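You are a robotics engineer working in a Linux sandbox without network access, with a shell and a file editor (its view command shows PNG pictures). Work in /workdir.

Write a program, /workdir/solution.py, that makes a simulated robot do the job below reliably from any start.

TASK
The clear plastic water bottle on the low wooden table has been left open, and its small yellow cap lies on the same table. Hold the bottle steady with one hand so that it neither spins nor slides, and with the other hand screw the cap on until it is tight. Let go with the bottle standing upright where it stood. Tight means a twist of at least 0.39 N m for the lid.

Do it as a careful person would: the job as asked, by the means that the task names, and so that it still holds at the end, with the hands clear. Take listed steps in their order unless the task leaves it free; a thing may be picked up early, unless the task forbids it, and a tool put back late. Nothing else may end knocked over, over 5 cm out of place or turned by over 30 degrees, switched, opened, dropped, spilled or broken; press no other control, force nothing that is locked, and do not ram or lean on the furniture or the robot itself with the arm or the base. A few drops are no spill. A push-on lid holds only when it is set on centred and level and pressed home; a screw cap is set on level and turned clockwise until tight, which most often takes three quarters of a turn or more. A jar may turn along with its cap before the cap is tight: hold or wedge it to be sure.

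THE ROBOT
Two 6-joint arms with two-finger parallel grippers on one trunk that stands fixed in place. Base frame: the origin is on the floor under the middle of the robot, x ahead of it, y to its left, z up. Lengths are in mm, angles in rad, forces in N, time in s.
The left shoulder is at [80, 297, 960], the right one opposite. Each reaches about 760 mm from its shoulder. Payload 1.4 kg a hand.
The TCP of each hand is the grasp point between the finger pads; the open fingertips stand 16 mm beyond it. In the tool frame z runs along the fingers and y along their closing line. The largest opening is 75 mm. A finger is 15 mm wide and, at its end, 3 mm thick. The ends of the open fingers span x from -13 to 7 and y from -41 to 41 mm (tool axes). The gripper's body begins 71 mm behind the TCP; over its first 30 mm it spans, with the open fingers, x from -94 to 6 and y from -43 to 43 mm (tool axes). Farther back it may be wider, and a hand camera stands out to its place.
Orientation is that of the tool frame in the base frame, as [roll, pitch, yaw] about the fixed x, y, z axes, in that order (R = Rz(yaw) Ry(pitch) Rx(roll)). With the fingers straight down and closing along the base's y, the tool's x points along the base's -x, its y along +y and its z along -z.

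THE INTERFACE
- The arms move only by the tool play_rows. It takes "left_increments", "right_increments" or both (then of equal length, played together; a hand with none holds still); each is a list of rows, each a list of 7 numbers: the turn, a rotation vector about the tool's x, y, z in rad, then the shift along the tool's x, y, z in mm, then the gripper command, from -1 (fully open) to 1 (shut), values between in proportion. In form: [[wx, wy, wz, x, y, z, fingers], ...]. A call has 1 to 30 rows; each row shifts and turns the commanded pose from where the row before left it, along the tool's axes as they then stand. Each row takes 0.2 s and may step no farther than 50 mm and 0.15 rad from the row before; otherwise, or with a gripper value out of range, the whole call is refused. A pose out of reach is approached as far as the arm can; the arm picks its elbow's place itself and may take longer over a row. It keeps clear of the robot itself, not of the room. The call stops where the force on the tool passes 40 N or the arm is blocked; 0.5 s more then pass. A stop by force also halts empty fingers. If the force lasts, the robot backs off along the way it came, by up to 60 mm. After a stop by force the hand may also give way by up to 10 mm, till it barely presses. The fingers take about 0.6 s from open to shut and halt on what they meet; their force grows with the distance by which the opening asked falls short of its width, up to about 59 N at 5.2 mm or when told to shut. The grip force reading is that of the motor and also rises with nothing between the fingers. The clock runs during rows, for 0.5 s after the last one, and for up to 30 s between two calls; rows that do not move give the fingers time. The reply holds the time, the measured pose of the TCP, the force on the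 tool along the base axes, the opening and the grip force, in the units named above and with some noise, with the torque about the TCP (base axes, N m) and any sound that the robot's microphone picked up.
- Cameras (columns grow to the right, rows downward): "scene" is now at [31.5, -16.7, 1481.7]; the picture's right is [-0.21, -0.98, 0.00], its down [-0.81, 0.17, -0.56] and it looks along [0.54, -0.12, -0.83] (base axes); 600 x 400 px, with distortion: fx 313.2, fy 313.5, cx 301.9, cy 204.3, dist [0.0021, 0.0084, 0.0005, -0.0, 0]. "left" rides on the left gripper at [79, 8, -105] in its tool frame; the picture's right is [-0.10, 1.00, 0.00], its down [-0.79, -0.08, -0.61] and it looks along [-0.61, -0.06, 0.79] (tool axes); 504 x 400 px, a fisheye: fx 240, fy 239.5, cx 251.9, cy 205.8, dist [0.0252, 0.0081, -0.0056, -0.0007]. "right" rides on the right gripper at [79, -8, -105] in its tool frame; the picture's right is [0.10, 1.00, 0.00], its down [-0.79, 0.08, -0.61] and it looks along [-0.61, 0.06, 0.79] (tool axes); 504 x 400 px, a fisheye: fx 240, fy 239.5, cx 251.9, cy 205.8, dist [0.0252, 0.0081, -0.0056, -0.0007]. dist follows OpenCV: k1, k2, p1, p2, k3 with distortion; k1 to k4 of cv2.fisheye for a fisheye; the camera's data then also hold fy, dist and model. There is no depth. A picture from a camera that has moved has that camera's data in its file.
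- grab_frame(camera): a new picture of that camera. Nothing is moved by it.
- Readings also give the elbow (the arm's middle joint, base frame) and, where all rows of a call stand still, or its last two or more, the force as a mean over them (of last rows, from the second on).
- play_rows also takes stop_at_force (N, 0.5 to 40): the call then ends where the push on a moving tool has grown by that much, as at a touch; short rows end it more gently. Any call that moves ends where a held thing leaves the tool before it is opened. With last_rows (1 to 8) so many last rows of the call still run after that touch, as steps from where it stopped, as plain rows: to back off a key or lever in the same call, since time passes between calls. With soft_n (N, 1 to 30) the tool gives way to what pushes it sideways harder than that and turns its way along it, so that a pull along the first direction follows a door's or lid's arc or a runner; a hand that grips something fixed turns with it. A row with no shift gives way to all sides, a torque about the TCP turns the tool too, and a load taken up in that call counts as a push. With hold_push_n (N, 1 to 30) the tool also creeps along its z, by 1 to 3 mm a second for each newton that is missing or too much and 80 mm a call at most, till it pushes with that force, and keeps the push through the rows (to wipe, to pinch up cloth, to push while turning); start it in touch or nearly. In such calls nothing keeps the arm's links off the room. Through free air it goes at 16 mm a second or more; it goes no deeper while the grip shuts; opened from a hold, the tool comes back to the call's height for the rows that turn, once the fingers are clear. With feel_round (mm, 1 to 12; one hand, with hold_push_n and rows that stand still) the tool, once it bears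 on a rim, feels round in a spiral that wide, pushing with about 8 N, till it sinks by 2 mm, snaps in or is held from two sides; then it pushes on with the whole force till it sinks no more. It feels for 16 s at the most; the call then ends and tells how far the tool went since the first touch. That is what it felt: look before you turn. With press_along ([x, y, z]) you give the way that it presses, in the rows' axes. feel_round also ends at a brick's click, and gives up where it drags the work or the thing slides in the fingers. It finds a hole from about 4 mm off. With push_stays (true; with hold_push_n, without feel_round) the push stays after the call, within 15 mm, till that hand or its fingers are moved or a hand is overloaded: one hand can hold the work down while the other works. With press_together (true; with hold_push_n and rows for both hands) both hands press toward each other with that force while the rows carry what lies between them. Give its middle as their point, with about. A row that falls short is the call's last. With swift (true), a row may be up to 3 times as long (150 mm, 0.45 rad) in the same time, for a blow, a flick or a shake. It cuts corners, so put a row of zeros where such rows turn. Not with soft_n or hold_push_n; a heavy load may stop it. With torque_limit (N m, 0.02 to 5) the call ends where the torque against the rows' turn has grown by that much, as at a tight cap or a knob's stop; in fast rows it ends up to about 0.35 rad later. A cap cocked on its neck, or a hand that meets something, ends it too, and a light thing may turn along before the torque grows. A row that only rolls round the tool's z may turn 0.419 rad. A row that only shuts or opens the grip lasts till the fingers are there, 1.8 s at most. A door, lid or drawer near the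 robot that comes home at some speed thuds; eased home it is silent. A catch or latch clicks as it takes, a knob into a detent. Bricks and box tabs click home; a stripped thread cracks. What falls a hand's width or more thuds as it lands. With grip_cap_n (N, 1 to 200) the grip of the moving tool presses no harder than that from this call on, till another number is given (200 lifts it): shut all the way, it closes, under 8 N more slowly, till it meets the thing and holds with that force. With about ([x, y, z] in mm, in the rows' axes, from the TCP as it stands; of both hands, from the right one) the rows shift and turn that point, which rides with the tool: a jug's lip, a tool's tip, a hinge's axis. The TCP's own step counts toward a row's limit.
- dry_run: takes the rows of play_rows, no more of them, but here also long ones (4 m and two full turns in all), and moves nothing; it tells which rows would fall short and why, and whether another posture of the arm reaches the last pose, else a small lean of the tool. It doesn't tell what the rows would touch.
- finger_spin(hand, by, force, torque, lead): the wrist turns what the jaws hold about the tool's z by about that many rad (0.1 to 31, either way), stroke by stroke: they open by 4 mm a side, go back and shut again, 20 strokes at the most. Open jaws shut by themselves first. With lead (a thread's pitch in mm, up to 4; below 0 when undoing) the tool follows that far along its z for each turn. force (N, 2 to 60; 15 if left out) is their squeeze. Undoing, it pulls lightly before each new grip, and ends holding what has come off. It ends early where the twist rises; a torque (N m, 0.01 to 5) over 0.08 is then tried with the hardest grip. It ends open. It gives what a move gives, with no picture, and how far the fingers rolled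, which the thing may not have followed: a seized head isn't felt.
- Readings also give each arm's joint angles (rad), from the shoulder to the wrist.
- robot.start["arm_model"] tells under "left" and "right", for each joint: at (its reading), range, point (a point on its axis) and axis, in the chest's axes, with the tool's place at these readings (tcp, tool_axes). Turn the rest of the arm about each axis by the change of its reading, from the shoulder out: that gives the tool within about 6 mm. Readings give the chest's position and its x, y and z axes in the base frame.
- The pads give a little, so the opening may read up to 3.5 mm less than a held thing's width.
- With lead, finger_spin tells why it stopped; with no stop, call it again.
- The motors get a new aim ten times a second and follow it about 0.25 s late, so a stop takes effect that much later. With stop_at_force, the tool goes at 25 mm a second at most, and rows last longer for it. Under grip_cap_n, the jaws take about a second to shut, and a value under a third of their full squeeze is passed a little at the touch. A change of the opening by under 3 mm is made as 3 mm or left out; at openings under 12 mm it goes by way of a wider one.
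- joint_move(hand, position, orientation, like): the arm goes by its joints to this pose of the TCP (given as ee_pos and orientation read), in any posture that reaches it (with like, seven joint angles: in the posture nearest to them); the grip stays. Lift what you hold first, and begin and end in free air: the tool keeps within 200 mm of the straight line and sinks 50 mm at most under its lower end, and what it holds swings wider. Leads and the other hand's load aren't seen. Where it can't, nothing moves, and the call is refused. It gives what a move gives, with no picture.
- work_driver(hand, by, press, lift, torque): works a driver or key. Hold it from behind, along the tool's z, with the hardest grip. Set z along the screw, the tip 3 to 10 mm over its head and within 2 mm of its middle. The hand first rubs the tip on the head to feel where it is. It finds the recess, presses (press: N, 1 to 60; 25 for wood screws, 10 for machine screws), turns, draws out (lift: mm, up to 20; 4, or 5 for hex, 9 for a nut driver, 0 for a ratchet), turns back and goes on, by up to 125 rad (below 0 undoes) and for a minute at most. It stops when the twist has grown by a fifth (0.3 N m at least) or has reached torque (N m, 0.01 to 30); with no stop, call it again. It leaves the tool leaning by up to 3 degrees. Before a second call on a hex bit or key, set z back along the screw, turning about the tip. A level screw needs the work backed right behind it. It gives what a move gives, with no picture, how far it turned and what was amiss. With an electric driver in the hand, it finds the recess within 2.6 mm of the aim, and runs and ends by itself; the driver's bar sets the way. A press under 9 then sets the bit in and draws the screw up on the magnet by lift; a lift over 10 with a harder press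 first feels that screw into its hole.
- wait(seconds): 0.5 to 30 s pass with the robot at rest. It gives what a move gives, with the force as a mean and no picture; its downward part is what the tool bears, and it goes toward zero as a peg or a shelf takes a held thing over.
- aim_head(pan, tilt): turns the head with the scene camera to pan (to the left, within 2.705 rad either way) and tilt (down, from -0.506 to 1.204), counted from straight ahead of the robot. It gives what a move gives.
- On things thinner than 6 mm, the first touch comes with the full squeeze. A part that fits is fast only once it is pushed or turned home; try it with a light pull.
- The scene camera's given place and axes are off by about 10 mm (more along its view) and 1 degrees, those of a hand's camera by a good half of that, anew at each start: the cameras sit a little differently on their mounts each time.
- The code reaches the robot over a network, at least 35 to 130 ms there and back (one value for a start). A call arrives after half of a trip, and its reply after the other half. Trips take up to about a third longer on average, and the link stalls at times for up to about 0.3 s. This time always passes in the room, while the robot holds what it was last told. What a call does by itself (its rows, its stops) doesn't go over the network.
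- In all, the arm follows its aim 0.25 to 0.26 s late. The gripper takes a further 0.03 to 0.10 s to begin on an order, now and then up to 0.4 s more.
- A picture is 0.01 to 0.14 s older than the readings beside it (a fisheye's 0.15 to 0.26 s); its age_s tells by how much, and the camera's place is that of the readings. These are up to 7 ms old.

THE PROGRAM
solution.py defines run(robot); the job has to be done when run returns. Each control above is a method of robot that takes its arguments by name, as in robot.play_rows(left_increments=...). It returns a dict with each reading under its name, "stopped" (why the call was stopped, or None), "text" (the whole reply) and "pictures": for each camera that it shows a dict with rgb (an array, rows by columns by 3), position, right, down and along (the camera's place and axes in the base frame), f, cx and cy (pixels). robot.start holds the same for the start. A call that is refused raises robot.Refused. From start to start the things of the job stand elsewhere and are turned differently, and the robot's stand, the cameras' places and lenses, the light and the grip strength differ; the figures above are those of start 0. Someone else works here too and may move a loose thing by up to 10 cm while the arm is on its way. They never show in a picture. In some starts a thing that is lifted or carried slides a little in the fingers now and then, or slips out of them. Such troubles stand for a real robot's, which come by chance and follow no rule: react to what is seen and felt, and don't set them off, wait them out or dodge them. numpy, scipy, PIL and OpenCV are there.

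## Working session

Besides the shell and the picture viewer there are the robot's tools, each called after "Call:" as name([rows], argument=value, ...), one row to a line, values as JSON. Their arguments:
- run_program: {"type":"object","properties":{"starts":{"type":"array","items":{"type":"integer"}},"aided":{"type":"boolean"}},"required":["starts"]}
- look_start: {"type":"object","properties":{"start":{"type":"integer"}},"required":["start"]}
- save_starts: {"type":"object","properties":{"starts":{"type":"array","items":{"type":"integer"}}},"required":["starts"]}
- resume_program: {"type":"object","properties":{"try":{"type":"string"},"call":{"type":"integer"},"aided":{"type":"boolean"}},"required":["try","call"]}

Start 0 reads:
time_s: 0.0
left_ee_pos: [414.0, 239.6, 868.6]
left_orientation: [3.136, 0.005, 3.141]
left_force: [0.1, -0.3, -0.7]
left_wrist_torque: [0.01, -0.03, 0.0]
left_width: 75.1
left_grip_force: 0.0
left_joint angles: [0.152, 0.56, 0.0, 1.55, 1.026, 1.576, 0.154]
left_elbow: [219.0, 276.0, 1184.0]
right_ee_pos: [379.0, -107.6, 825.9]
right_orientation: [3.13, 0.0, -3.14]
right_force: [-0.5, 0.5, -0.6]
right_wrist_torque: [0.02, -0.01, 0.0]
right_width: 75.1
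right_grip_force: 0.1
right_joint angles: [0.483, 0.649, 0.0, 1.587, 0.899, 1.56, 0.482]
right_elbow: [218.9, -216.0, 1170.0]
chest position: [0.3, 0.1, 960.1]
chest axes: [[1.0, -0.0004, 0.0], [0.0004, 1.0, 0.0], [0.0, 0.0, 1.0]]
head pan, tilt: [-0.211, 0.979]
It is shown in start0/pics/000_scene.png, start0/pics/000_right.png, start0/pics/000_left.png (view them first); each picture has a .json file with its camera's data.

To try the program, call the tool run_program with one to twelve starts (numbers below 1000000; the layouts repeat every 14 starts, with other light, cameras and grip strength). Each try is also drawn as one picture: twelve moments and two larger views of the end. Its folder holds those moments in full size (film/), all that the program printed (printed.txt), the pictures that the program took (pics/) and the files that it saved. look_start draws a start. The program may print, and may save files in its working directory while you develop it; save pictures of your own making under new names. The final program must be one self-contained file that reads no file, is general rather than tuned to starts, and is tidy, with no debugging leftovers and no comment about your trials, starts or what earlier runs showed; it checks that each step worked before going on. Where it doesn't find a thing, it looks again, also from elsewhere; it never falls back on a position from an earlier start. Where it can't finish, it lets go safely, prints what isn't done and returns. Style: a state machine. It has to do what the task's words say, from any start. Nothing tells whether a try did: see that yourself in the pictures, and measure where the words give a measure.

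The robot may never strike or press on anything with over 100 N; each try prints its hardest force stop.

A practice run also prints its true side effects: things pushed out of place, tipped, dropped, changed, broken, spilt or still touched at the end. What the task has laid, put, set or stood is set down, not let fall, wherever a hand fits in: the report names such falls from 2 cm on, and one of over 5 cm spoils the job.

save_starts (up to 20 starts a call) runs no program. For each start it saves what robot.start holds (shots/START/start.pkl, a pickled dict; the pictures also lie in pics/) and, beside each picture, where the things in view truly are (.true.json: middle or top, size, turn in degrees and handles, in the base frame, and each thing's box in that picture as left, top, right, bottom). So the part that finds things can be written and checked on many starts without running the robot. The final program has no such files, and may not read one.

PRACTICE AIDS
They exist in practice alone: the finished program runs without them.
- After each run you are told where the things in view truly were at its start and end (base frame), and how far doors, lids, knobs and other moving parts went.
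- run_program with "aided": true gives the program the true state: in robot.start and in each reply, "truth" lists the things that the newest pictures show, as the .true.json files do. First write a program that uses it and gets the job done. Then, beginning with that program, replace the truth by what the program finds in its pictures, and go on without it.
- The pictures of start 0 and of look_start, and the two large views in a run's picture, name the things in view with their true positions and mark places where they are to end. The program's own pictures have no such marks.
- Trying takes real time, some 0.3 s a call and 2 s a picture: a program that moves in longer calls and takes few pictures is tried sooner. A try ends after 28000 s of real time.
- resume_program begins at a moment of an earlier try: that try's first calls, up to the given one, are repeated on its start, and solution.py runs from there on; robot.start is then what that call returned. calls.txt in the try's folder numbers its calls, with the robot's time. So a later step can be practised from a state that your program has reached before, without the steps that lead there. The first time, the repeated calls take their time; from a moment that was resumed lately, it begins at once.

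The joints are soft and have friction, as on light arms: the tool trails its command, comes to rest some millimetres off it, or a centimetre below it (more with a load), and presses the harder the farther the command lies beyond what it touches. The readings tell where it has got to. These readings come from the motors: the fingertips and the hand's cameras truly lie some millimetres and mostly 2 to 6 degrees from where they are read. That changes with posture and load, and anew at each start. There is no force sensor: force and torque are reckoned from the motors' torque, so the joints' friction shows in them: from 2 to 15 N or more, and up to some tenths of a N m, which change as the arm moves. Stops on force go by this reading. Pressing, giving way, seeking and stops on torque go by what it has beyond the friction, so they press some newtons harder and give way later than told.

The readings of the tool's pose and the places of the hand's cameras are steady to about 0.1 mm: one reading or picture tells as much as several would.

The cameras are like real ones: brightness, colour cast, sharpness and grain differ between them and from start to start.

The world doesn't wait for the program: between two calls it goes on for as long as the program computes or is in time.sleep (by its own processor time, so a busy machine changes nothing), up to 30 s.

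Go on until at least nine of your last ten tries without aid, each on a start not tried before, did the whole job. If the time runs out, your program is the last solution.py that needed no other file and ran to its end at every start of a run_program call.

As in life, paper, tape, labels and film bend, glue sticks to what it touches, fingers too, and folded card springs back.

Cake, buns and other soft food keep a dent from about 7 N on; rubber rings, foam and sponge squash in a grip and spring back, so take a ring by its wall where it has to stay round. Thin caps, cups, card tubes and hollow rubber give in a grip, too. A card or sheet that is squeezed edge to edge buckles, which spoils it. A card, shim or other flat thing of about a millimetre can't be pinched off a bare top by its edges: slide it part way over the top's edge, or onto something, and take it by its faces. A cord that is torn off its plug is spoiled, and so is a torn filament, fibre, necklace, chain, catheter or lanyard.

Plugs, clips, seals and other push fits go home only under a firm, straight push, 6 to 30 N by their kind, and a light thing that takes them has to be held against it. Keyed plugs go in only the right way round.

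```bash
cd /workdir; ls -laR . | head -50; cat start0/pics/*.json; nproc; python3 -c "import cv2, scipy, numpy; print(cv2.__version__, scipy.__version__, numpy.__version__)"; pip list 2>/dev/null
```

```text
.:
total 16
drwxr-xr-x  4 agent agent 4096 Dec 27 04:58 .
drwxr-xr-x 22 root  root  4096 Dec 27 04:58 ..
drwxr-xr-x  2 agent agent 4096 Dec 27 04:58 pics
drwxr-xr-x  3 agent agent 4096 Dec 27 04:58 start0

./pics:
total 8
drwxr-xr-x 2 agent agent 4096 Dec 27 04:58 .
drwxr-xr-x 4 agent agent 4096 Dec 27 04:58 ..

./start0:
total 12
drwxr-xr-x 3 agent agent 4096 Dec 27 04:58 .
drwxr-xr-x 4 agent agent 4096 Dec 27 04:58 ..
drwxr-xr-x 2 agent agent 4096 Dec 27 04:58 pics

./start0/pics:
total 936
drwxr-xr-x 2 agent agent   4096 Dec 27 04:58 .
drwxr-xr-x 3 agent agent   4096 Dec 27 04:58 ..
-rw-r--r-- 1 agent agent    271 Jan  1  1970 000_left.json
-rw-r--r-- 1 agent agent 279695 Jan  1  1970 000_left.png
-rw-r--r-- 1 agent agent    273 Jan  1  1970 000_right.json
-rw-r--r-- 1 agent agent 322636 Jan  1  1970 000_right.png
-rw-r--r-- 1 agent agent    271 Jan  1  1970 000_scene.json
-rw-r--r-- 1 agent agent 327765 Jan  1  1970 000_scene.png
{"position": [335.0, 246.3, 973.0], "right": [0.0955, 0.9954, 0.0046], "down": [0.7835, -0.078, 0.6164], "along": [0.614, -0.0553, -0.7874], "f": 240.0, "cx": 251.9, "cy": 205.8, "fy": 239.5, "dist": [0.0252, 0.0081, -0.0056, -0.0007], "model": "fisheye", "age_s": 0.178}{"position": [301.0, -116.2, 930.8], "right": [-0.1005, 0.9949, 0.0108], "down": [0.7862, 0.0728, 0.6136], "along": [0.6097, 0.0701, -0.7895], "f": 240.0, "cx": 251.9, "cy": 205.8, "fy": 239.5, "dist": [0.0252, 0.0081, -0.0056, -0.0007], "model": "fisheye", "age_s": 0.175}{"position": [31.5, -16.7, 1481.7], "right": [-0.2106, -0.9776, 0.0], "down": [-0.8116, 0.1748, -0.5574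], "along": [0.5449, -0.1174, -0.8303], "f": 313.2, "cx": 301.9, "cy": 204.3, "fy": 313.5, "dist": [0.0021, 0.0084, 0.0005, -0.0, 0], "model": "radial", "age_s": 0.029}2
4.12.0 1.16.1 2.3.5
```

View /workdir/start0/pics/000_scene.png

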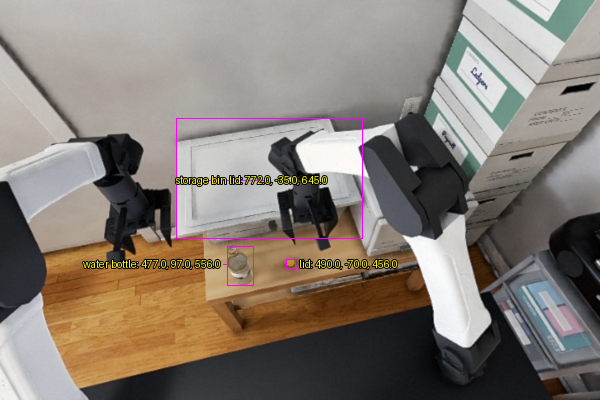

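View /workdir/start0/pics/000_right.png

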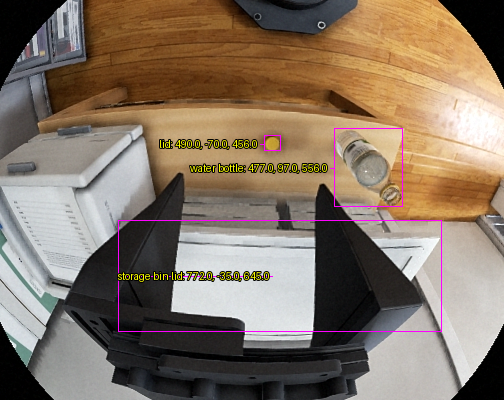

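View /workdir/start0/pics/000_left.png

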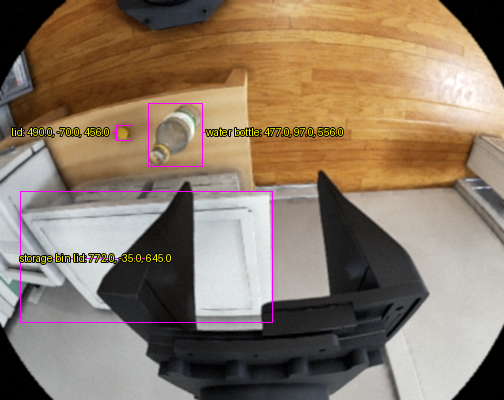

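Call:
save_starts(starts=[0,1,2,3,4,5,6,7,8,9,10,11,12,13,14,15,16,17,18,19])

```text
shots/0: start.pkl, pics/000_scene.true.json, pics/000_right.true.json, pics/000_left.true.json
shots/1: start.pkl, pics/000_scene.true.json, pics/000_right.true.json, pics/000_left.true.json
shots/2: start.pkl, pics/000_scene.true.json, pics/000_right.true.json, pics/000_left.true.json
shots/3: start.pkl, pics/000_scene.true.json, pics/000_right.true.json, pics/000_left.true.json
shots/4: start.pkl, pics/000_scene.true.json, pics/000_right.true.json, pics/000_left.true.json
shots/5: start.pkl, pics/000_scene.true.json, pics/000_right.true.json, pics/000_left.true.json
shots/6: start.pkl, pics/000_scene.true.json, pics/000_right.true.json, pics/000_left.true.json
shots/7: start.pkl, pics/000_scene.true.json, pics/000_right.true.json, pics/000_left.true.json
shots/8: start.pkl, pics/000_scene.true.json, pics/000_right.true.json, pics/000_left.true.json
shots/9: start.pkl, pics/000_scene.true.json, pics/000_right.true.json, pics/000_left.true.json
shots/10: start.pkl, pics/000_scene.true.json, pics/000_right.true.json, pics/000_left.true.json
shots/11: start.pkl, pics/000_scene.true.json, pics/000_right.true.json, pics/000_left.true.json
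shots/12: start.pkl, pics/000_scene.true.json, pics/000_right.true.json, pics/000_left.true.json
shots/13: start.pkl, pics/000_scene.true.json, pics/000_right.true.json, pics/000_left.true.json
shots/14: start.pkl, pics/000_scene.true.json, pics/000_right.true.json, pics/000_left.true.json
shots/15: start.pkl, pics/000_scene.true.json, pics/000_right.true.json, pics/000_left.true.json
shots/16: start.pkl, pics/000_scene.true.json, pics/000_right.true.json, pics/000_left.true.json
shots/17: start.pkl, pics/000_scene.true.json, pics/000_right.true.json, pics/000_left.true.json
shots/18: start.pkl, pics/000_scene.true.json, pics/000_right.true.json, pics/000_left.true.json
shots/19: start.pkl, pics/000_scene.true.json, pics/000_right.true.json, pics/000_left.true.json
```

```bash
cd /workdir; cat shots/0/pics/*.true.json; python3 -c "
import pickle,json
s=pickle.load(open('shots/0/start.pkl','rb'))
for k,v in s.items():
    if k=='pictures':
        for c,p in v.items(): print(c,{a:(b if a!='rgb' else b.shape) for a,b in p.items()})
    else: print(k,':',v)
for i in range(20):
    s=pickle.load(open(f'shots/{i}/start.pkl','rb'))
    d={}
    for c in ['scene','left','right']:
        t=json.load(open(f'shots/{i}/pics/000_{c}.true.json'))
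        print(i,c,t if 0 else '') if 0 else 0
"
```

```text
{"time_s": 0.0, "things": [{"name": "water bottle", "centre": [477.0, 97.0, 556.0], "size": [64.0, 64.0, 213.0], "yaw": -153.0, "tilt": 0, "foot_top_z": [450.0, 663.0], "box": [148, 103, 202, 166]}, {"name": "lid", "centre": [490.0, -70.0, 456.0], "size": [32.0, 32.0, 13.0], "yaw": 180.0, "tilt": 0, "foot_top_z": [450.0, 463.0], "box": [116, 125, 131, 140]}, {"name": "storage bin lid", "centre": [772.0, -35.0, 645.0], "size": [413.0, 593.0, 18.0], "yaw": 180.0, "tilt": 0, "foot_top_z": [636.0, 654.0], "box": [20, 191, 272, 322]}]}{"time_s": 0.0, "things": [{"name": "water bottle", "centre": [477.0, 97.0, 556.0], "size": [64.0, 64.0, 213.0], "yaw": -153.0, "tilt": 0, "foot_top_z": [450.0, 663.0], "box": [334, 128, 402, 206]}, {"name": "lid", "centre": [490.0, -70.0, 456.0], "size": [32.0, 32.0, 13.0], "yaw": 180.0, "tilt": 0, "foot_top_z": [450.0, 463.0], "box": [264, 135, 280, 150]}, {"name": "storage bin lid", "centre": [772.0, -35.0, 645.0], "size": [413.0, 593.0, 18.0], "yaw": 180.0, "tilt": 0, "foot_top_z": [636.0, 654.0], "box": [118, 220, 441, 331]}]}{"time_s": 0.0, "things": [{"name": "water bottle", "centre": [477.0, 97.0, 556.0], "size": [64.0, 64.0, 213.0], "yaw": -153.0, "tilt": 0, "foot_top_z": [450.0, 663.0], "box": [227, 246, 253, 285]}, {"name": "lid", "centre": [490.0, -70.0, 456.0], "size": [32.0, 32.0, 13.0], "yaw": 180.0, "tilt": 0, "foot_top_z": [450.0, 463.0], "box": [286, 259, 295, 268]}, {"name": "storage bin lid", "centre": [772.0, -35.0, 645.0], "size": [413.0, 593.0, 18.0], "yaw": 180.0, "tilt": 0, "foot_top_z": [636.0, 654.0], "box": [176, 118, 362, 238]}]}stopped : None
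text : time_s: 0.0
left_ee_pos: [414.0, 239.6, 868.6]
left_orientation: [3.136, 0.005, 3.141]
left_force: [0.1, -0.3, -0.7]
left_wrist_torque: [0.01, -0.03, 0.0]
left_width: 75.1
left_grip_force: 0.0
left_joint angles: [0.152, 0.56, 0.0, 1.55, 1.026, 1.576, 0.154]
left_elbow: [219.0, 276.0, 1184.0]
right_ee_pos: [379.0, -107.6, 825.9]
right_orientation: [3.13, 0.0, -3.14]
right_force: [-0.5, 0.5, -0.6]
right_wrist_torque: [0.02, -0.01, 0.0]
right_width: 75.1
right_grip_force: 0.1
right_joint angles: [0.483, 0.649, 0.0, 1.587, 0.899, 1.56, 0.482]
right_elbow: [218.9, -216.0, 1170.0]
chest position: [0.3, 0.1, 960.1]
chest axes: [[1.0, -0.0004, 0.0], [0.0004, 1.0, 0.0], [0.0, 0.0, 1.0]]
head pan, tilt: [-0.211, 0.979]
time_s : 0.0
left_ee_pos : [414.0, 239.6, 868.6]
left_orientation : [3.136, 0.005, 3.141]
left_force : [0.1, -0.3, -0.7]
left_wrist_torque : [0.01, -0.03, 0.0]
left_width : 75.1
left_grip_force : 0.0
left_joint angles : [0.152, 0.56, 0.0, 1.55, 1.026, 1.576, 0.154]
left_elbow : [219.0, 276.0, 1184.0]
right_ee_pos : [379.0, -107.6, 825.9]
right_orientation : [3.13, 0.0, -3.14]
right_force : [-0.5, 0.5, -0.6]
right_wrist_torque : [0.02, -0.01, 0.0]
right_width : 75.1
right_grip_force : 0.1
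right_joint angles : [0.483, 0.649, 0.0, 1.587, 0.899, 1.56, 0.482]
right_elbow : [218.9, -216.0, 1170.0]
chest position : [0.3, 0.1, 960.1]
chest axes : [[1.0, -0.0004, 0.0], [0.0004, 1.0, 0.0], [0.0, 0.0, 1.0]]
head pan, tilt : [-0.211, 0.979]
scene {'position': array([  31.5,  -16.7, 1481.7]), 'right': array([-0.2106, -0.9776,  0.    ]), 'down': array([-0.8116,  0.1748, -0.5574]), 'along': array([ 0.5449, -0.1174, -0.8303]), 'f': 313.2, 'cx': 301.9, 'cy': 204.3, 'fy': 313.5, 'dist': array([ 0.0021,  0.0084,  0.0005, -0.    ,  0.    ]), 'model': 'radial', 'age_s': 0.029, 'rgb': (400, 600, 3)}
right {'position': array([ 301. , -116.2,  930.8]), 'right': array([-0.1005,  0.9949,  0.0108]), 'down': array([0.7862, 0.0728, 0.6136]), 'along': array([ 0.6097,  0.0701, -0.7895]), 'f': 240.0, 'cx': 251.9, 'cy': 205.8, 'fy': 239.5, 'dist': array([ 0.0252,  0.0081, -0.0056, -0.0007]), 'model': 'fisheye', 'age_s': 0.175, 'rgb': (400, 504, 3)}
left {'position': array([335. , 246.3, 973. ]), 'right': array([0.0955, 0.9954, 0.0046]), 'down': array([ 0.7835, -0.078 ,  0.6164]), 'along': array([ 0.614 , -0.0553, -0.7874]), 'f': 240.0, 'cx': 251.9, 'cy': 205.8, 'fy': 239.5, 'dist': array([ 0.0252,  0.0081, -0.0056, -0.0007]), 'model': 'fisheye', 'age_s': 0.178, 'rgb': (400, 504, 3)}
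arm_model : {'left': {'at': [0.15202, 0.56112, 0.0, 1.54933, 1.02608, 1.57621, 0.15307], 'range': [[-2.58309, 3.01942], [-1.53589, 2.05949], [0.0, 0.0], [0.03491, 3.05433], [-1.53589, 1.53589], [0.03491, 3.10669], [-2.05949, 2.05949]], 'point': [[60.0, 300.0, -40.9], [79.8, 296.9, 0.0], [79.8, 296.9, 0.0], [218.6, 275.7, 223.5], [456.8, 239.2, 149.1], [496.3, 233.2, 75.3], [457.4, 239.3, 39.8]], 'axis': [[0.0, 0.0, -1.0], [0.1515, 0.9885, 0.0], [0.0, 0.0, 0.0], [0.1515, 0.9885, 0.0], [0.1515, 0.9885, 0.0], [0.9885, -0.1515, 0.0051], [-0.0059, -0.0046, 1.0]], 'slides': [False, False, False, False, False, False, False], 'tcp': [414.2, 239.9, -91.4], 'tool_axes': [[-1.0, -0.001, -0.0059], [-0.001, 1.0, 0.0046], [0.0059, 0.0046, -1.0]]}, 'right': {'at': [0.48363, 0.65014, 0.0, 1.58598, 0.89954, 1.56085, 0.48101], 'range': [[-2.58309, 3.01942], [-1.53589, 2.05949], [0.0, 0.0], [0.03491, 3.05433], [-1.53589, 1.53589], [0.03491, 3.10669], [-2.05949, 2.05949]], 'point': [[60.0, -300.0, -40.9], [77.7, -290.7, 0.0], [77.7, -290.7, 0.0], [219.1, -216.4, 210.2], [422.6, -109.5, 106.1], [457.9, -90.9, 32.4], [423.0, -108.9, -3.2]], 'axis': [[0.0, 0.0, 1.0], [-0.4651, 0.8853, 0.0], [0.0, 0.0, 0.0], [-0.4651, 0.8853, 0.0], [-0.4651, 0.8853, 0.0], [-0.8853, -0.465, -0.006], [0.0007, 0.0115, -0.9999]], 'slides': [False, False, False, False, False, False, False], 'tcp': [379.1, -107.5, -134.2], 'tool_axes': [[-1.0, -0.0027, -0.0007], [-0.0027, 0.9999, 0.0115], [0.0007, 0.0115, -0.9999]]}}
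```

```bash
cd /workdir; python3 -c "
import pickle,json
import numpy as np
from PIL import Image
for i in range(20):
    s=pickle.load(open(f'shots/{i}/start.pkl','rb'))
    d={}
    for c in ['scene','left','right']:
        t=json.load(open(f'shots/{i}/pics/000_{c}.true.json'))
        for th in t['things']:
            d.setdefault(th['name'],[th,[]])[1].append(c[0])
    print(i,s['left_ee_pos'],s['right_ee_pos'],s['head pan, tilt'],s['chest position'])
    for k,(th,cs) in d.items(): print('    ',k,th['centre'],th['size'],th['yaw'],th['tilt'],th['foot_top_z'],cs)
for g in range(4):
    ims=[]
    for i in range(g*4,g*4+4):
        s=pickle.load(open(f'shots/{i}/start.pkl','rb'))
        ims.append(np.hstack([s['pictures'][c]['rgb'] for c in ['scene','left','right']]))
    Image.fromarray(np.vstack(ims)).save(f'/tmp/m{g}.png')
"
```

```text
0 [414.0, 239.6, 868.6] [379.0, -107.6, 825.9] [-0.211, 0.979] [0.3, 0.1, 960.1]
     water bottle [477.0, 97.0, 556.0] [64.0, 64.0, 213.0] -153.0 0 [450.0, 663.0] ['s', 'l', 'r']
     lid [490.0, -70.0, 456.0] [32.0, 32.0, 13.0] 180.0 0 [450.0, 463.0] ['s', 'l', 'r']
     storage bin lid [772.0, -35.0, 645.0] [413.0, 593.0, 18.0] 180.0 0 [636.0, 654.0] ['s', 'l', 'r']Traceback (most recent call last):
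  File "<string>", line 12, in <module>
    print(i,s['left_ee_pos'],s['right_ee_pos'],s['head pan, tilt'],s['chest position'])
                                               ~^^^^^^^^^^^^^^^^^^
KeyError: 'head pan, tilt'
```

View /tmp/m0.png

```text
The path /tmp/m0.png does not exist. Please provide a valid path.
```

View /tmp/m1.png

```text
The path /tmp/m1.png does not exist. Please provide a valid path.
```

```bash
cd /workdir; python3 -c "
import pickle,json
import numpy as np
from PIL import Image
for i in range(20):
    s=pickle.load(open(f'shots/{i}/start.pkl','rb'))
    d={}
    for c in ['scene','left','right']:
        t=json.load(open(f'shots/{i}/pics/000_{c}.true.json'))
        for th in t['things']:
            d.setdefault(th['name'],[th,[]])[1].append(c[0])
    print(i,s['left_ee_pos'],s['right_ee_pos'],s.get('head pan, tilt'),s['chest position'], s['pictures']['scene']['position'])
    for k,(th,cs) in d.items(): print('    ',k,th['centre'],th['size'],th['yaw'],th['tilt'],th['foot_top_z'],cs)
for g in range(5):
    ims=[]
    for i in range(g*4,g*4+4):
        s=pickle.load(open(f'shots/{i}/start.pkl','rb'))
        ims.append(np.hstack([s['pictures'][c]['rgb'] for c in ['scene','left','right']]))
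    Image.fromarray(np.vstack(ims)).save(f'/tmp/m{g}.png')
print(pickle.load(open('shots/1/start.pkl','rb'))['text'])
"
```

```text
0 [414.0, 239.6, 868.6] [379.0, -107.6, 825.9] [-0.211, 0.979] [0.3, 0.1, 960.1] [  31.5  -16.7 1481.7]
     water bottle [477.0, 97.0, 556.0] [64.0, 64.0, 213.0] -153.0 0 [450.0, 663.0] ['s', 'l', 'r']
     lid [490.0, -70.0, 456.0] [32.0, 32.0, 13.0] 180.0 0 [450.0, 463.0] ['s', 'l', 'r']
     storage bin lid [772.0, -35.0, 645.0] [413.0, 593.0, 18.0] 180.0 0 [636.0, 654.0] ['s', 'l', 'r']
1 [342.8, 270.8, 816.1] [329.3, -44.4, 820.7] None [-0.0, -0.0, 959.9] [ 484.4  149.3 1387.1]
     water bottle [430.0, 140.0, 556.0] [64.0, 64.0, 213.0] 115.0 0 [450.0, 663.0] ['s', 'l', 'r']
     lid [440.0, -20.0, 456.0] [32.0, 32.0, 13.0] 180.0 0 [450.0, 463.0] ['s', 'l', 'r']
     storage bin lid [722.0, 15.0, 645.0] [413.0, 593.0, 18.0] 180.0 0 [636.0, 654.0] ['s', 'l', 'r']
2 [357.9, 170.1, 856.9] [362.7, -158.2, 863.2] None [0.1, -0.1, 959.9] [ 420.    83.7 1368.3]
     water bottle [413.0, 29.0, 556.0] [64.0, 64.0, 213.0] -168.0 0 [450.0, 663.0] ['s', 'l', 'r']
     storage bin lid [672.0, -35.0, 645.0] [413.0, 593.0, 18.0] 180.0 0 [636.0, 654.0] ['s', 'l', 'r']
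     lid [390.0, -70.0, 456.0] [32.0, 32.0, 13.0] 180.0 0 [450.0, 463.0] ['s', 'l', 'r']Traceback (most recent call last):
  File "<string>", line 13, in <module>
    for k,(th,cs) in d.items(): print('    ',k,th['centre'],th['size'],th['yaw'],th['tilt'],th['foot_top_z'],cs)
                                                            ~~^^^^^^^^
KeyError: 'size'
```

View /tmp/m0.png

```text
The path /tmp/m0.png does not exist. Please provide a valid path.
```

View /tmp/m1.png

```text
The path /tmp/m1.png does not exist. Please provide a valid path.
```

```bash
cd /workdir; python3 -c "
import pickle,json
import numpy as np
from PIL import Image
for i in range(20):
    s=pickle.load(open(f'shots/{i}/start.pkl','rb'))
    d={}
    for c in ['scene','left','right']:
        t=json.load(open(f'shots/{i}/pics/000_{c}.true.json'))
        for th in t['things']:
            d.setdefault(th['name'],[th,[]])[1].append(c[0])
    print(i,s['left_ee_pos'],s['right_ee_pos'],s.get('head pan, tilt'), s['pictures']['scene']['position'], s['pictures']['scene']['along'])
    for k,(th,cs) in d.items(): print('    ',k,th.get('centre',th),th.get('size') if i==0 or k not in ('lid','storage bin lid') else '',th.get('yaw'),''.join(cs))
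for g in range(5):
    ims=[]
    for i in range(g*4,g*4+4):
        s=pickle.load(open(f'shots/{i}/start.pkl','rb'))
        ims.append(np.hstack([s['pictures'][c]['rgb'] for c in ['scene','left','right']]))
    Image.fromarray(np.vstack(ims)).save(f'/tmp/m{g}.png')
print(pickle.load(open('shots/1/start.pkl','rb')).keys())
"
```

```text
0 [414.0, 239.6, 868.6] [379.0, -107.6, 825.9] [-0.211, 0.979] [  31.5  -16.7 1481.7] [ 0.5449 -0.1174 -0.8303]
     water bottle [477.0, 97.0, 556.0] [64.0, 64.0, 213.0] -153.0 slr
     lid [490.0, -70.0, 456.0] [32.0, 32.0, 13.0] 180.0 slr
     storage bin lid [772.0, -35.0, 645.0] [413.0, 593.0, 18.0] 180.0 slr
1 [342.8, 270.8, 816.1] [329.3, -44.4, 820.7] None [ 484.4  149.3 1387.1] [-0.2041 -0.1361 -0.9694]
     water bottle [430.0, 140.0, 556.0] [64.0, 64.0, 213.0] 115.0 slr
     lid [440.0, -20.0, 456.0]  180.0 slr
     storage bin lid [722.0, 15.0, 645.0]  180.0 slr
2 [357.9, 170.1, 856.9] [362.7, -158.2, 863.2] None [ 420.    83.7 1368.3] [-0.1753 -0.1205 -0.9771]
     water bottle [413.0, 29.0, 556.0] [64.0, 64.0, 213.0] -168.0 slr
     storage bin lid [672.0, -35.0, 645.0]  180.0 slr
     lid [390.0, -70.0, 456.0]  180.0 slr
     printed page [525.0, -505.0, 655.0] None None slr
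     printer front door [361.0, -505.0, 598.0] None None slr
3 [379.1, 235.8, 843.3] [380.7, -92.2, 821.2] None [ 554.9   98.1 1742.2] [-0.1509 -0.0554 -0.987 ]
     water bottle [491.0, 176.0, 556.0] [64.0, 64.0, 213.0] 158.0 slr
     lid [490.0, -70.0, 456.0]  180.0 slr
     storage bin lid [772.0, -35.0, 645.0]  180.0 slr
4 [367.1, 146.2, 848.3] [401.4, -276.8, 841.7] None [ 462.3  -29.7 1395.7] [-0.1197 -0.0266 -0.9925]
     water bottle [495.0, -17.0, 556.0] [64.0, 64.0, 213.0] -12.0 slr
     printer front door [461.0, -555.0, 598.0] None None slr
     printed page [625.0, -555.0, 655.0] None None slr
     lid [490.0, -120.0, 456.0]  180.0 slr
5 [366.3, 148.1, 861.3] [378.3, -207.7, 853.7] [0.178, 1.201] [  14.4   10.8 1466.1] [ 0.3566  0.0641 -0.932 ]
     water bottle [450.0, 32.0, 556.0] [64.0, 64.0, 213.0] -91.0 slr
     printer front door [461.0, -505.0, 598.0] None None slr
     printed page [625.0, -505.0, 655.0] None None slr
     lid [490.0, -70.0, 456.0]  180.0 slr
6 [365.3, 152.3, 855.7] [376.4, -117.7, 815.7] None [ 485.6   79.1 1378.9] [-0.1268 -0.063  -0.9899]
     water bottle [512.0, 77.0, 556.0] [64.0, 64.0, 213.0] 75.0 slr
     lid [490.0, -20.0, 456.0]  180.0 slr
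     printer front door [461.0, -455.0, 598.0] None None slr
     storage bin lid [772.0, 15.0, 645.0]  180.0 slr
     printed page [625.0, -455.0, 655.0] None None slr
7 [361.1, 162.5, 901.2] [366.9, -144.8, 885.7] None [ 505.7   25.3 1388.3] [-0.2399 -0.0853 -0.967 ]
     water bottle [451.0, 23.0, 556.0] [64.0, 64.0, 213.0] 87.0 slr
     storage bin lid [722.0, -85.0, 645.0]  180.0 slr
     lid [440.0, -120.0, 456.0]  180.0 slr
8 [333.4, 212.2, 896.4] [378.3, -109.7, 822.0] [-0.209, 1.127] [  20.2  -14.1 1470.8] [ 0.4202 -0.0892 -0.9031]
     water bottle [457.0, 117.0, 556.0] [64.0, 64.0, 213.0] -154.0 slr
     lid [440.0, -70.0, 456.0]  180.0 slr
     storage bin lid [722.0, -35.0, 645.0]  180.0 slr
     paper bundle [723.0, -155.0, 540.0] [216.0, 279.0, 24.0] -89.0 slr
9 [354.6, 176.0, 876.0] [380.5, -103.6, 883.6] None [ 527.7   80.5 1394.8] [-0.1888 -0.0998 -0.9769]
     water bottle [483.0, 121.0, 556.0] [64.0, 64.0, 213.0] 49.0 slr
     lid [490.0, -120.0, 456.0]  180.0 slr
10 [359.4, 163.6, 858.8] [345.8, -192.3, 798.8] None [ 424.1   62.7 1378. ] [-0.1194 -0.0887 -0.9889]
     water bottle [466.0, 29.0, 556.0] [64.0, 64.0, 213.0] -3.0 slr
     lid [440.0, -70.0, 456.0]  180.0 slr
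     printer front door [411.0, -505.0, 598.0] None None slr
     printed page [575.0, -505.0, 655.0] None None slr
     storage bin lid [722.0, -35.0, 645.0]  180.0 slr
     paper bundle [723.0, -157.0, 564.0] [216.0, 279.0, 24.0] -88.0 slr
11 [382.1, 100.5, 877.5] [343.5, -194.4, 875.5] [0.063, 1.15] [  19.6    4.1 1469.3] [ 0.4072  0.0254 -0.913 ]
     water bottle [466.0, -34.0, 556.0] [64.0, 64.0, 213.0] -90.0 slr
     lid [490.0, -120.0, 456.0]  180.0 slr
12 [424.6, 301.3, 799.9] [329.0, -58.1, 857.1] [-0.047, 1.117] [  22.4   -3.3 1471.5] [ 0.4375 -0.0211 -0.899 ]
     water bottle [447.0, 155.0, 556.0] [64.0, 64.0, 213.0] -126.0 slr
     lid [440.0, -70.0, 456.0]  180.0 slr
     storage bin lid [722.0, -35.0, 645.0]  180.0 slr
     paper bundle [721.0, 88.0, 546.0] [216.0, 279.0, 21.0] -90.0 slr
13 [371.7, 133.6, 885.4] [356.0, -172.1, 830.8] None [ 191.5 -653.   918.5] [ 0.2046  0.9254 -0.319 ]
     water bottle [450.0, 70.0, 556.0] [64.0, 64.0, 213.0] 69.0 slr
     lid [440.0, -120.0, 456.0]  180.0 slr
     storage bin lid [722.0, -85.0, 645.0]  180.0 slr
     printer front door [411.0, -555.0, 598.0] None None slr
14 [393.7, 230.1, 808.4] [371.2, -135.6, 857.8] [-0.223, 0.998] [  30.   -17.2 1480.2] [ 0.5283 -0.1201 -0.8405]
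     water bottle [477.0, 97.0, 556.0] [64.0, 64.0, 213.0] -153.0 slr
     lid [490.0, -70.0, 456.0]  180.0 slr
15 [414.3, 280.1, 824.8] [328.9, -45.1, 852.2] None [ 388.6  192.6 1399.8] [-0.0932 -0.1756 -0.98  ]
     water bottle [430.0, 140.0, 556.0] [64.0, 64.0, 213.0] 115.0 slr
     lid [440.0, -20.0, 456.0]  180.0 slr
     paper bundle [721.0, 138.0, 546.0] [216.0, 279.0, 21.0] -90.0 slr
     storage bin lid [722.0, 15.0, 645.0]  180.0 slr
16 [365.0, 153.5, 848.8] [375.5, -122.0, 846.1] None [ 418.3    5.5 1374.6] [-0.1942 -0.0352 -0.9803]
     water bottle [413.0, 29.0, 556.0] [64.0, 64.0, 213.0] -168.0 slr
     storage bin lid [672.0, -35.0, 645.0]  180.0 slr
     lid [390.0, -70.0, 456.0]  180.0 slr
     paper bundle [670.0, -156.0, 515.0] [216.0, 279.0, 26.0] -91.0 ssllrr
     printed page [525.0, -505.0, 655.0] None None slr
     storage bin [672.0, -35.0, 550.0] [385.0, 565.0, 200.0] 180.0 slr
17 [346.9, 193.6, 835.3] [328.2, -42.0, 856.3] None [ 482.3   85.2 1754.1] [-0.0616 -0.0331 -0.9976]
     water bottle [491.0, 176.0, 556.0] [64.0, 64.0, 213.0] 158.0 slr
     lid [490.0, -70.0, 456.0]  -180.0 slr
18 [371.1, 135.2, 872.5] [346.9, -190.1, 889.0] None [ 439.1   11.6 1388.7] [-0.0818 -0.0653 -0.9945]
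     water bottle [495.0, -17.0, 556.0] [64.0, 64.0, 213.0] -12.0 slr
19 [376.7, 120.3, 838.5] [373.9, -125.3, 878.2] None [-142.1  605.7 1401.9] [ 0.4992 -0.6021 -0.6231]
     water bottle [450.0, 32.0, 556.0] [64.0, 64.0, 213.0] -91.0 slr
     lid [490.0, -70.0, 456.0]  180.0 slr
dict_keys(['stopped', 'text', 'time_s', 'left_ee_pos', 'left_orientation', 'left_force', 'left_wrist_torque', 'left_width', 'left_grip_force', 'left_joint angles', 'left_elbow', 'right_ee_pos', 'right_orientation', 'right_force', 'right_wrist_torque', 'right_width', 'right_grip_force', 'right_joint angles', 'right_elbow', 'chest position', 'chest axes', 'pictures', 'arm_model'])
```

View /tmp/m0.png

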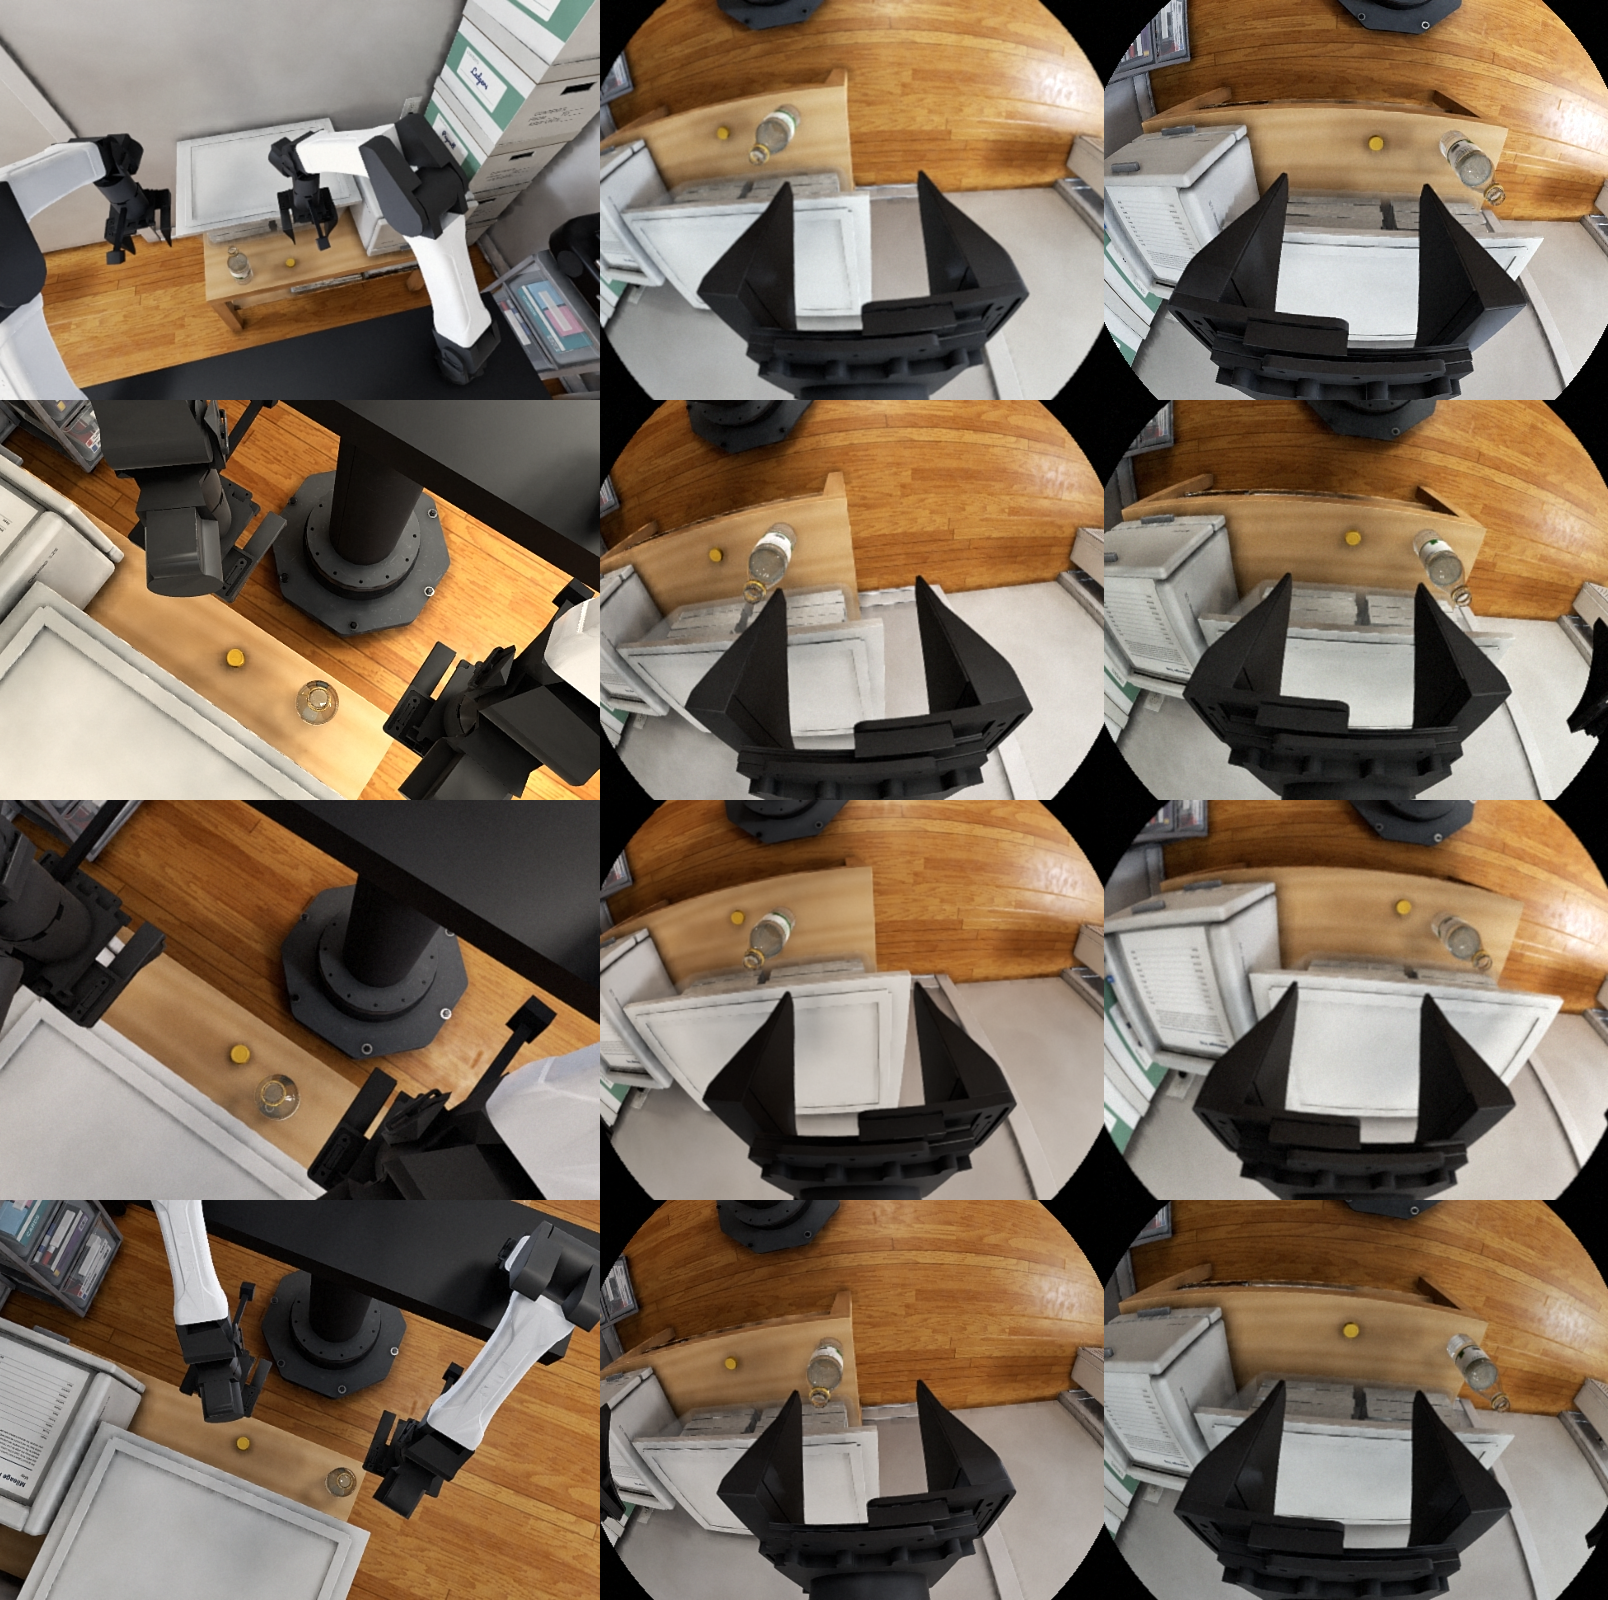

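View /tmp/m1.png

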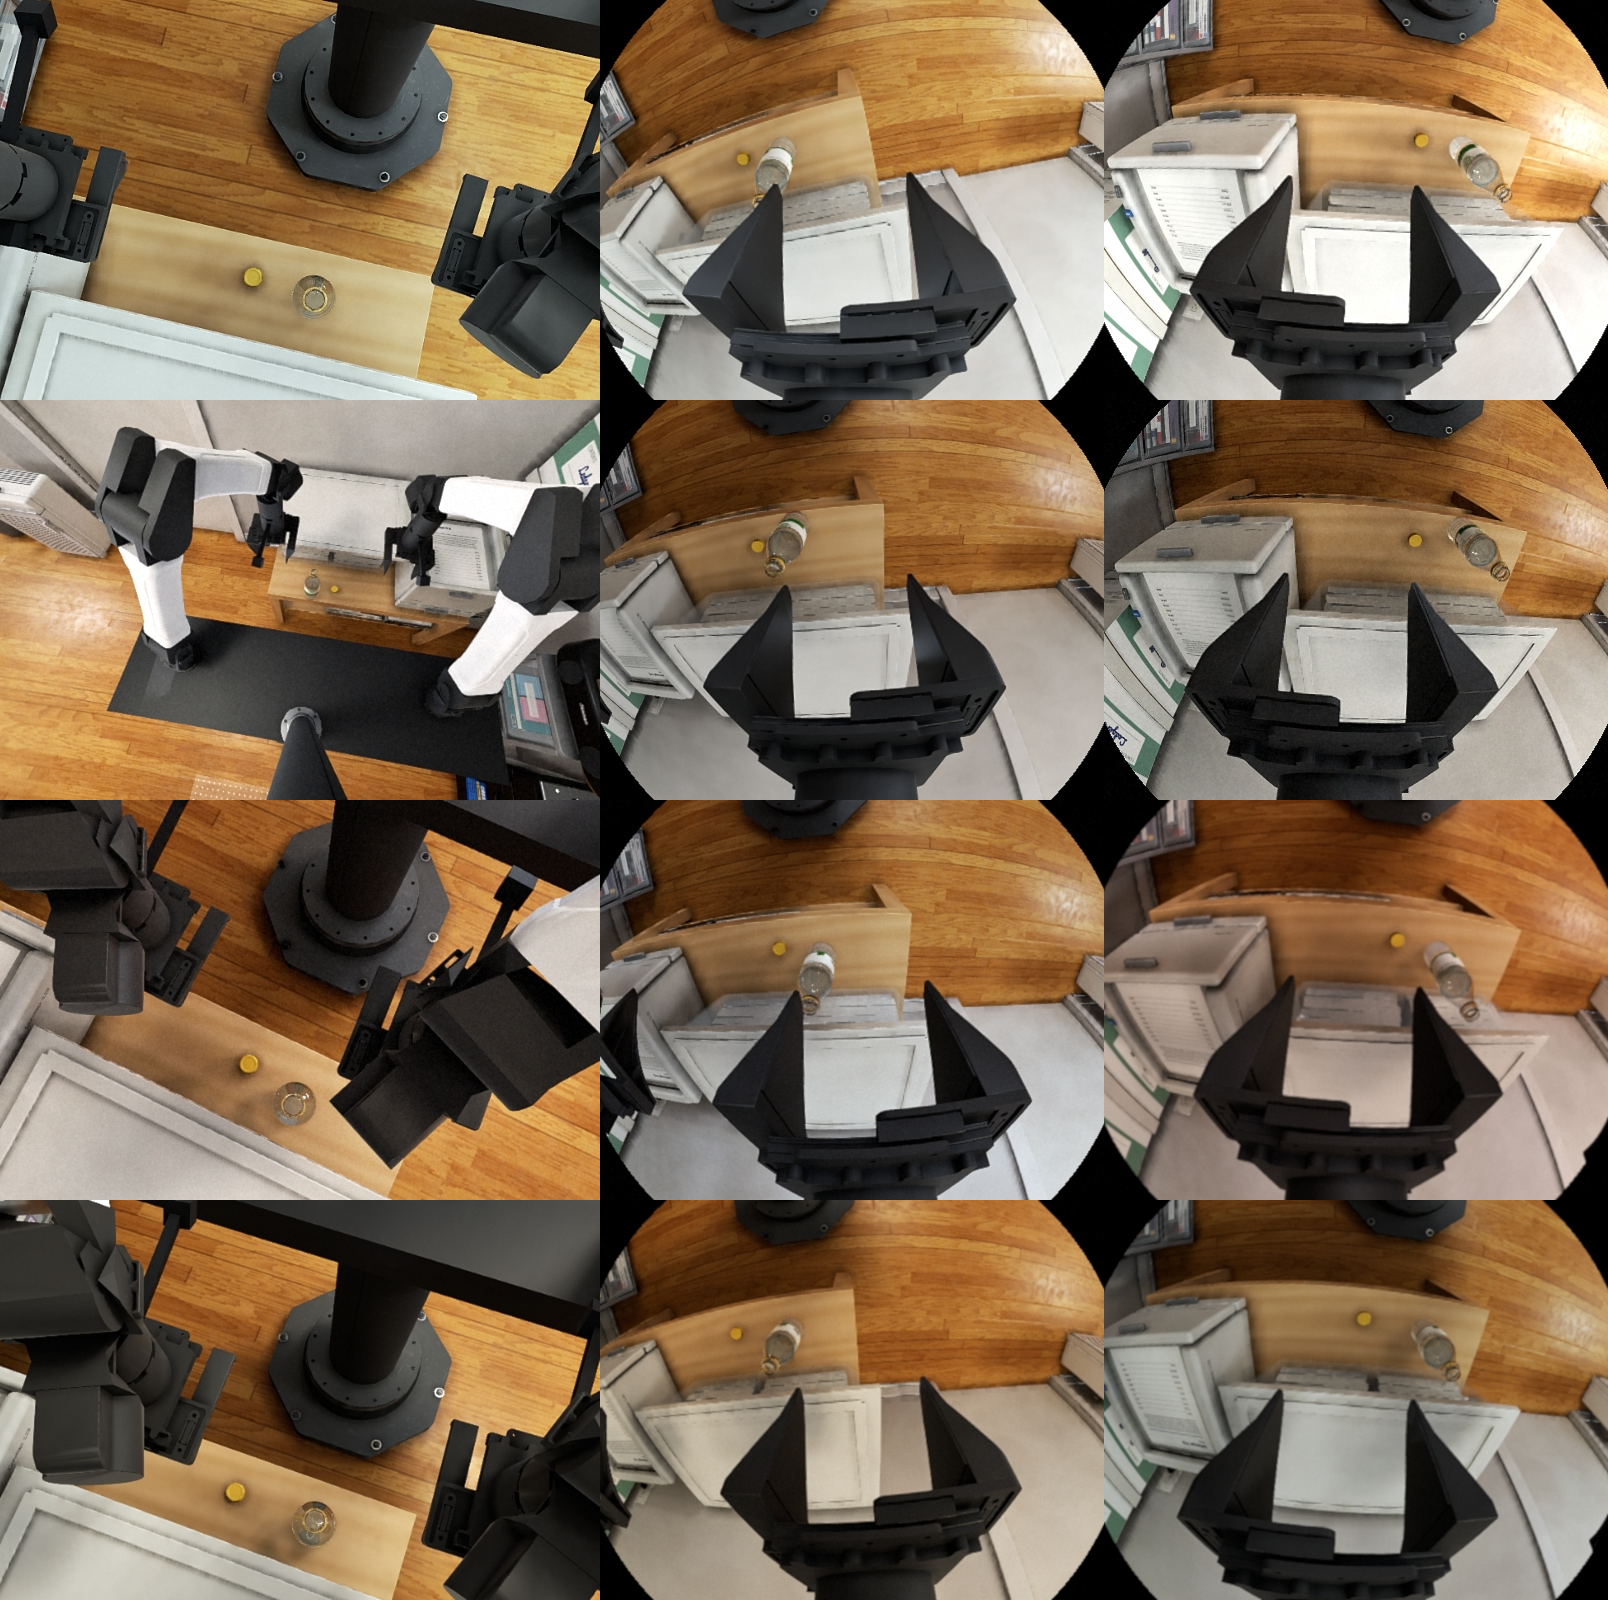

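```bash
cd /workdir; python3 -c "
import pickle,json
import numpy as np, cv2
from PIL import Image
ims=[]
for i in [8,9,11,13,17,19]:
    s=pickle.load(open(f'shots/{i}/start.pkl','rb'))
    ims.append(s['pictures']['scene']['rgb'])
Image.fromarray(np.vstack([np.hstack(ims[:2]),np.hstack(ims[2:4]),np.hstack(ims[4:])])).save('/tmp/a.png')
cr=[]
for i,c in [(13,'scene'),(19,'scene'),(1,'scene'),(1,'left'),(3,'left'),(0,'right'),(5,'right'),(12,'left')]:
    s=pickle.load(open(f'shots/{i}/start.pkl','rb'))
    t=json.load(open(f'shots/{i}/pics/000_{c}.true.json'))
    b=[x for x in t['things'] if x['name']=='water bottle'][0]['box']
    cx,cy=(b[0]+b[2])//2,(b[1]+b[3])//2
    im=np.pad(s['pictures'][c]['rgb'],((70,70),(70,70),(0,0)))[cy+10:cy+130,cx+10:cx+130]
    cr.append(cv2.resize(im,(360,360),interpolation=cv2.INTER_CUBIC))
Image.fromarray(np.vstack([np.hstack(cr[:4]),np.hstack(cr[4:])])).save('/tmp/b.png')
for i in range(20):
    s=pickle.load(open(f'shots/{i}/start.pkl','rb'))
    print(i,[(round(s['pictures'][c]['f']),s['pictures'][c]['rgb'].shape[1],s['pictures'][c].get('model')) for c in ['scene','left','right']], s['left_orientation'],s['right_orientation'])
"
```

```text
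0 [(313, 600, 'radial'), (240, 504, 'fisheye'), (240, 504, 'fisheye')] [3.136, 0.005, 3.141] [3.13, 0.0, -3.14]
1 [(539, 600, 'radial'), (240, 504, 'fisheye'), (240, 504, 'fisheye')] [3.135, 0.004, 3.141] [3.135, -0.004, -3.138]
2 [(539, 600, 'radial'), (240, 504, 'fisheye'), (240, 504, 'fisheye')] [3.14, 0.007, 3.142] [3.131, 0.007, 3.142]
3 [(539, 600, 'radial'), (240, 504, 'fisheye'), (240, 504, 'fisheye')] [3.138, 0.012, -3.142] [-3.14, -0.012, -3.14]
4 [(539, 600, 'radial'), (240, 504, 'fisheye'), (240, 504, 'fisheye')] [3.137, 0.002, 3.14] [3.134, 0.009, -3.141]
5 [(237, 600, 'radial'), (240, 504, 'fisheye'), (240, 504, 'fisheye')] [3.14, 0.005, 3.14] [3.135, 0.003, 3.141]
6 [(539, 600, 'radial'), (240, 504, 'fisheye'), (240, 504, 'fisheye')] [3.14, 0.007, 3.138] [3.134, -0.001, 3.141]
7 [(539, 600, 'radial'), (240, 504, 'fisheye'), (240, 504, 'fisheye')] [3.138, 0.009, 3.14] [3.133, 0.004, -3.14]
8 [(264, 600, 'radial'), (240, 504, 'fisheye'), (240, 504, 'fisheye')] [3.137, 0.002, 3.14] [3.133, 0.0, -3.141]
9 [(539, 600, 'radial'), (240, 504, 'fisheye'), (240, 504, 'fisheye')] [3.138, 0.009, 3.138] [3.131, 0.002, -3.14]
10 [(539, 600, 'radial'), (240, 504, 'fisheye'), (240, 504, 'fisheye')] [3.138, 0.005, 3.136] [3.138, 0.007, -3.14]
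11 [(295, 600, 'radial'), (240, 504, 'fisheye'), (240, 504, 'fisheye')] [3.141, 0.009, 3.136] [3.136, 0.001, 3.14]
12 [(274, 600, 'radial'), (240, 504, 'fisheye'), (240, 504, 'fisheye')] [3.138, 0.004, 3.14] [-3.14, 0.005, -3.14]
13 [(539, 600, 'radial'), (240, 504, 'fisheye'), (240, 504, 'fisheye')] [3.136, 0.003, 3.138] [3.131, 0.007, 3.141]
14 [(288, 600, 'radial'), (240, 504, 'fisheye'), (240, 504, 'fisheye')] [3.138, 0.009, -3.142] [3.129, 0.005, -3.141]
15 [(539, 600, 'radial'), (240, 504, 'fisheye'), (240, 504, 'fisheye')] [3.134, 0.005, 3.131] [3.136, -0.003, -3.138]
16 [(539, 600, 'radial'), (240, 504, 'fisheye'), (240, 504, 'fisheye')] [3.14, 0.007, 3.14] [3.131, 0.004, -3.14]
17 [(539, 600, 'radial'), (240, 504, 'fisheye'), (240, 504, 'fisheye')] [-3.141, 0.014, -3.14] [-3.136, -0.011, -3.138]
18 [(539, 600, 'radial'), (240, 504, 'fisheye'), (240, 504, 'fisheye')] [3.137, 0.003, 3.14] [3.133, 0.007, 3.14]
19 [(539, 600, 'radial'), (240, 504, 'fisheye'), (240, 504, 'fisheye')] [3.14, 0.007, 3.14] [3.133, 0.002, -3.14]
```

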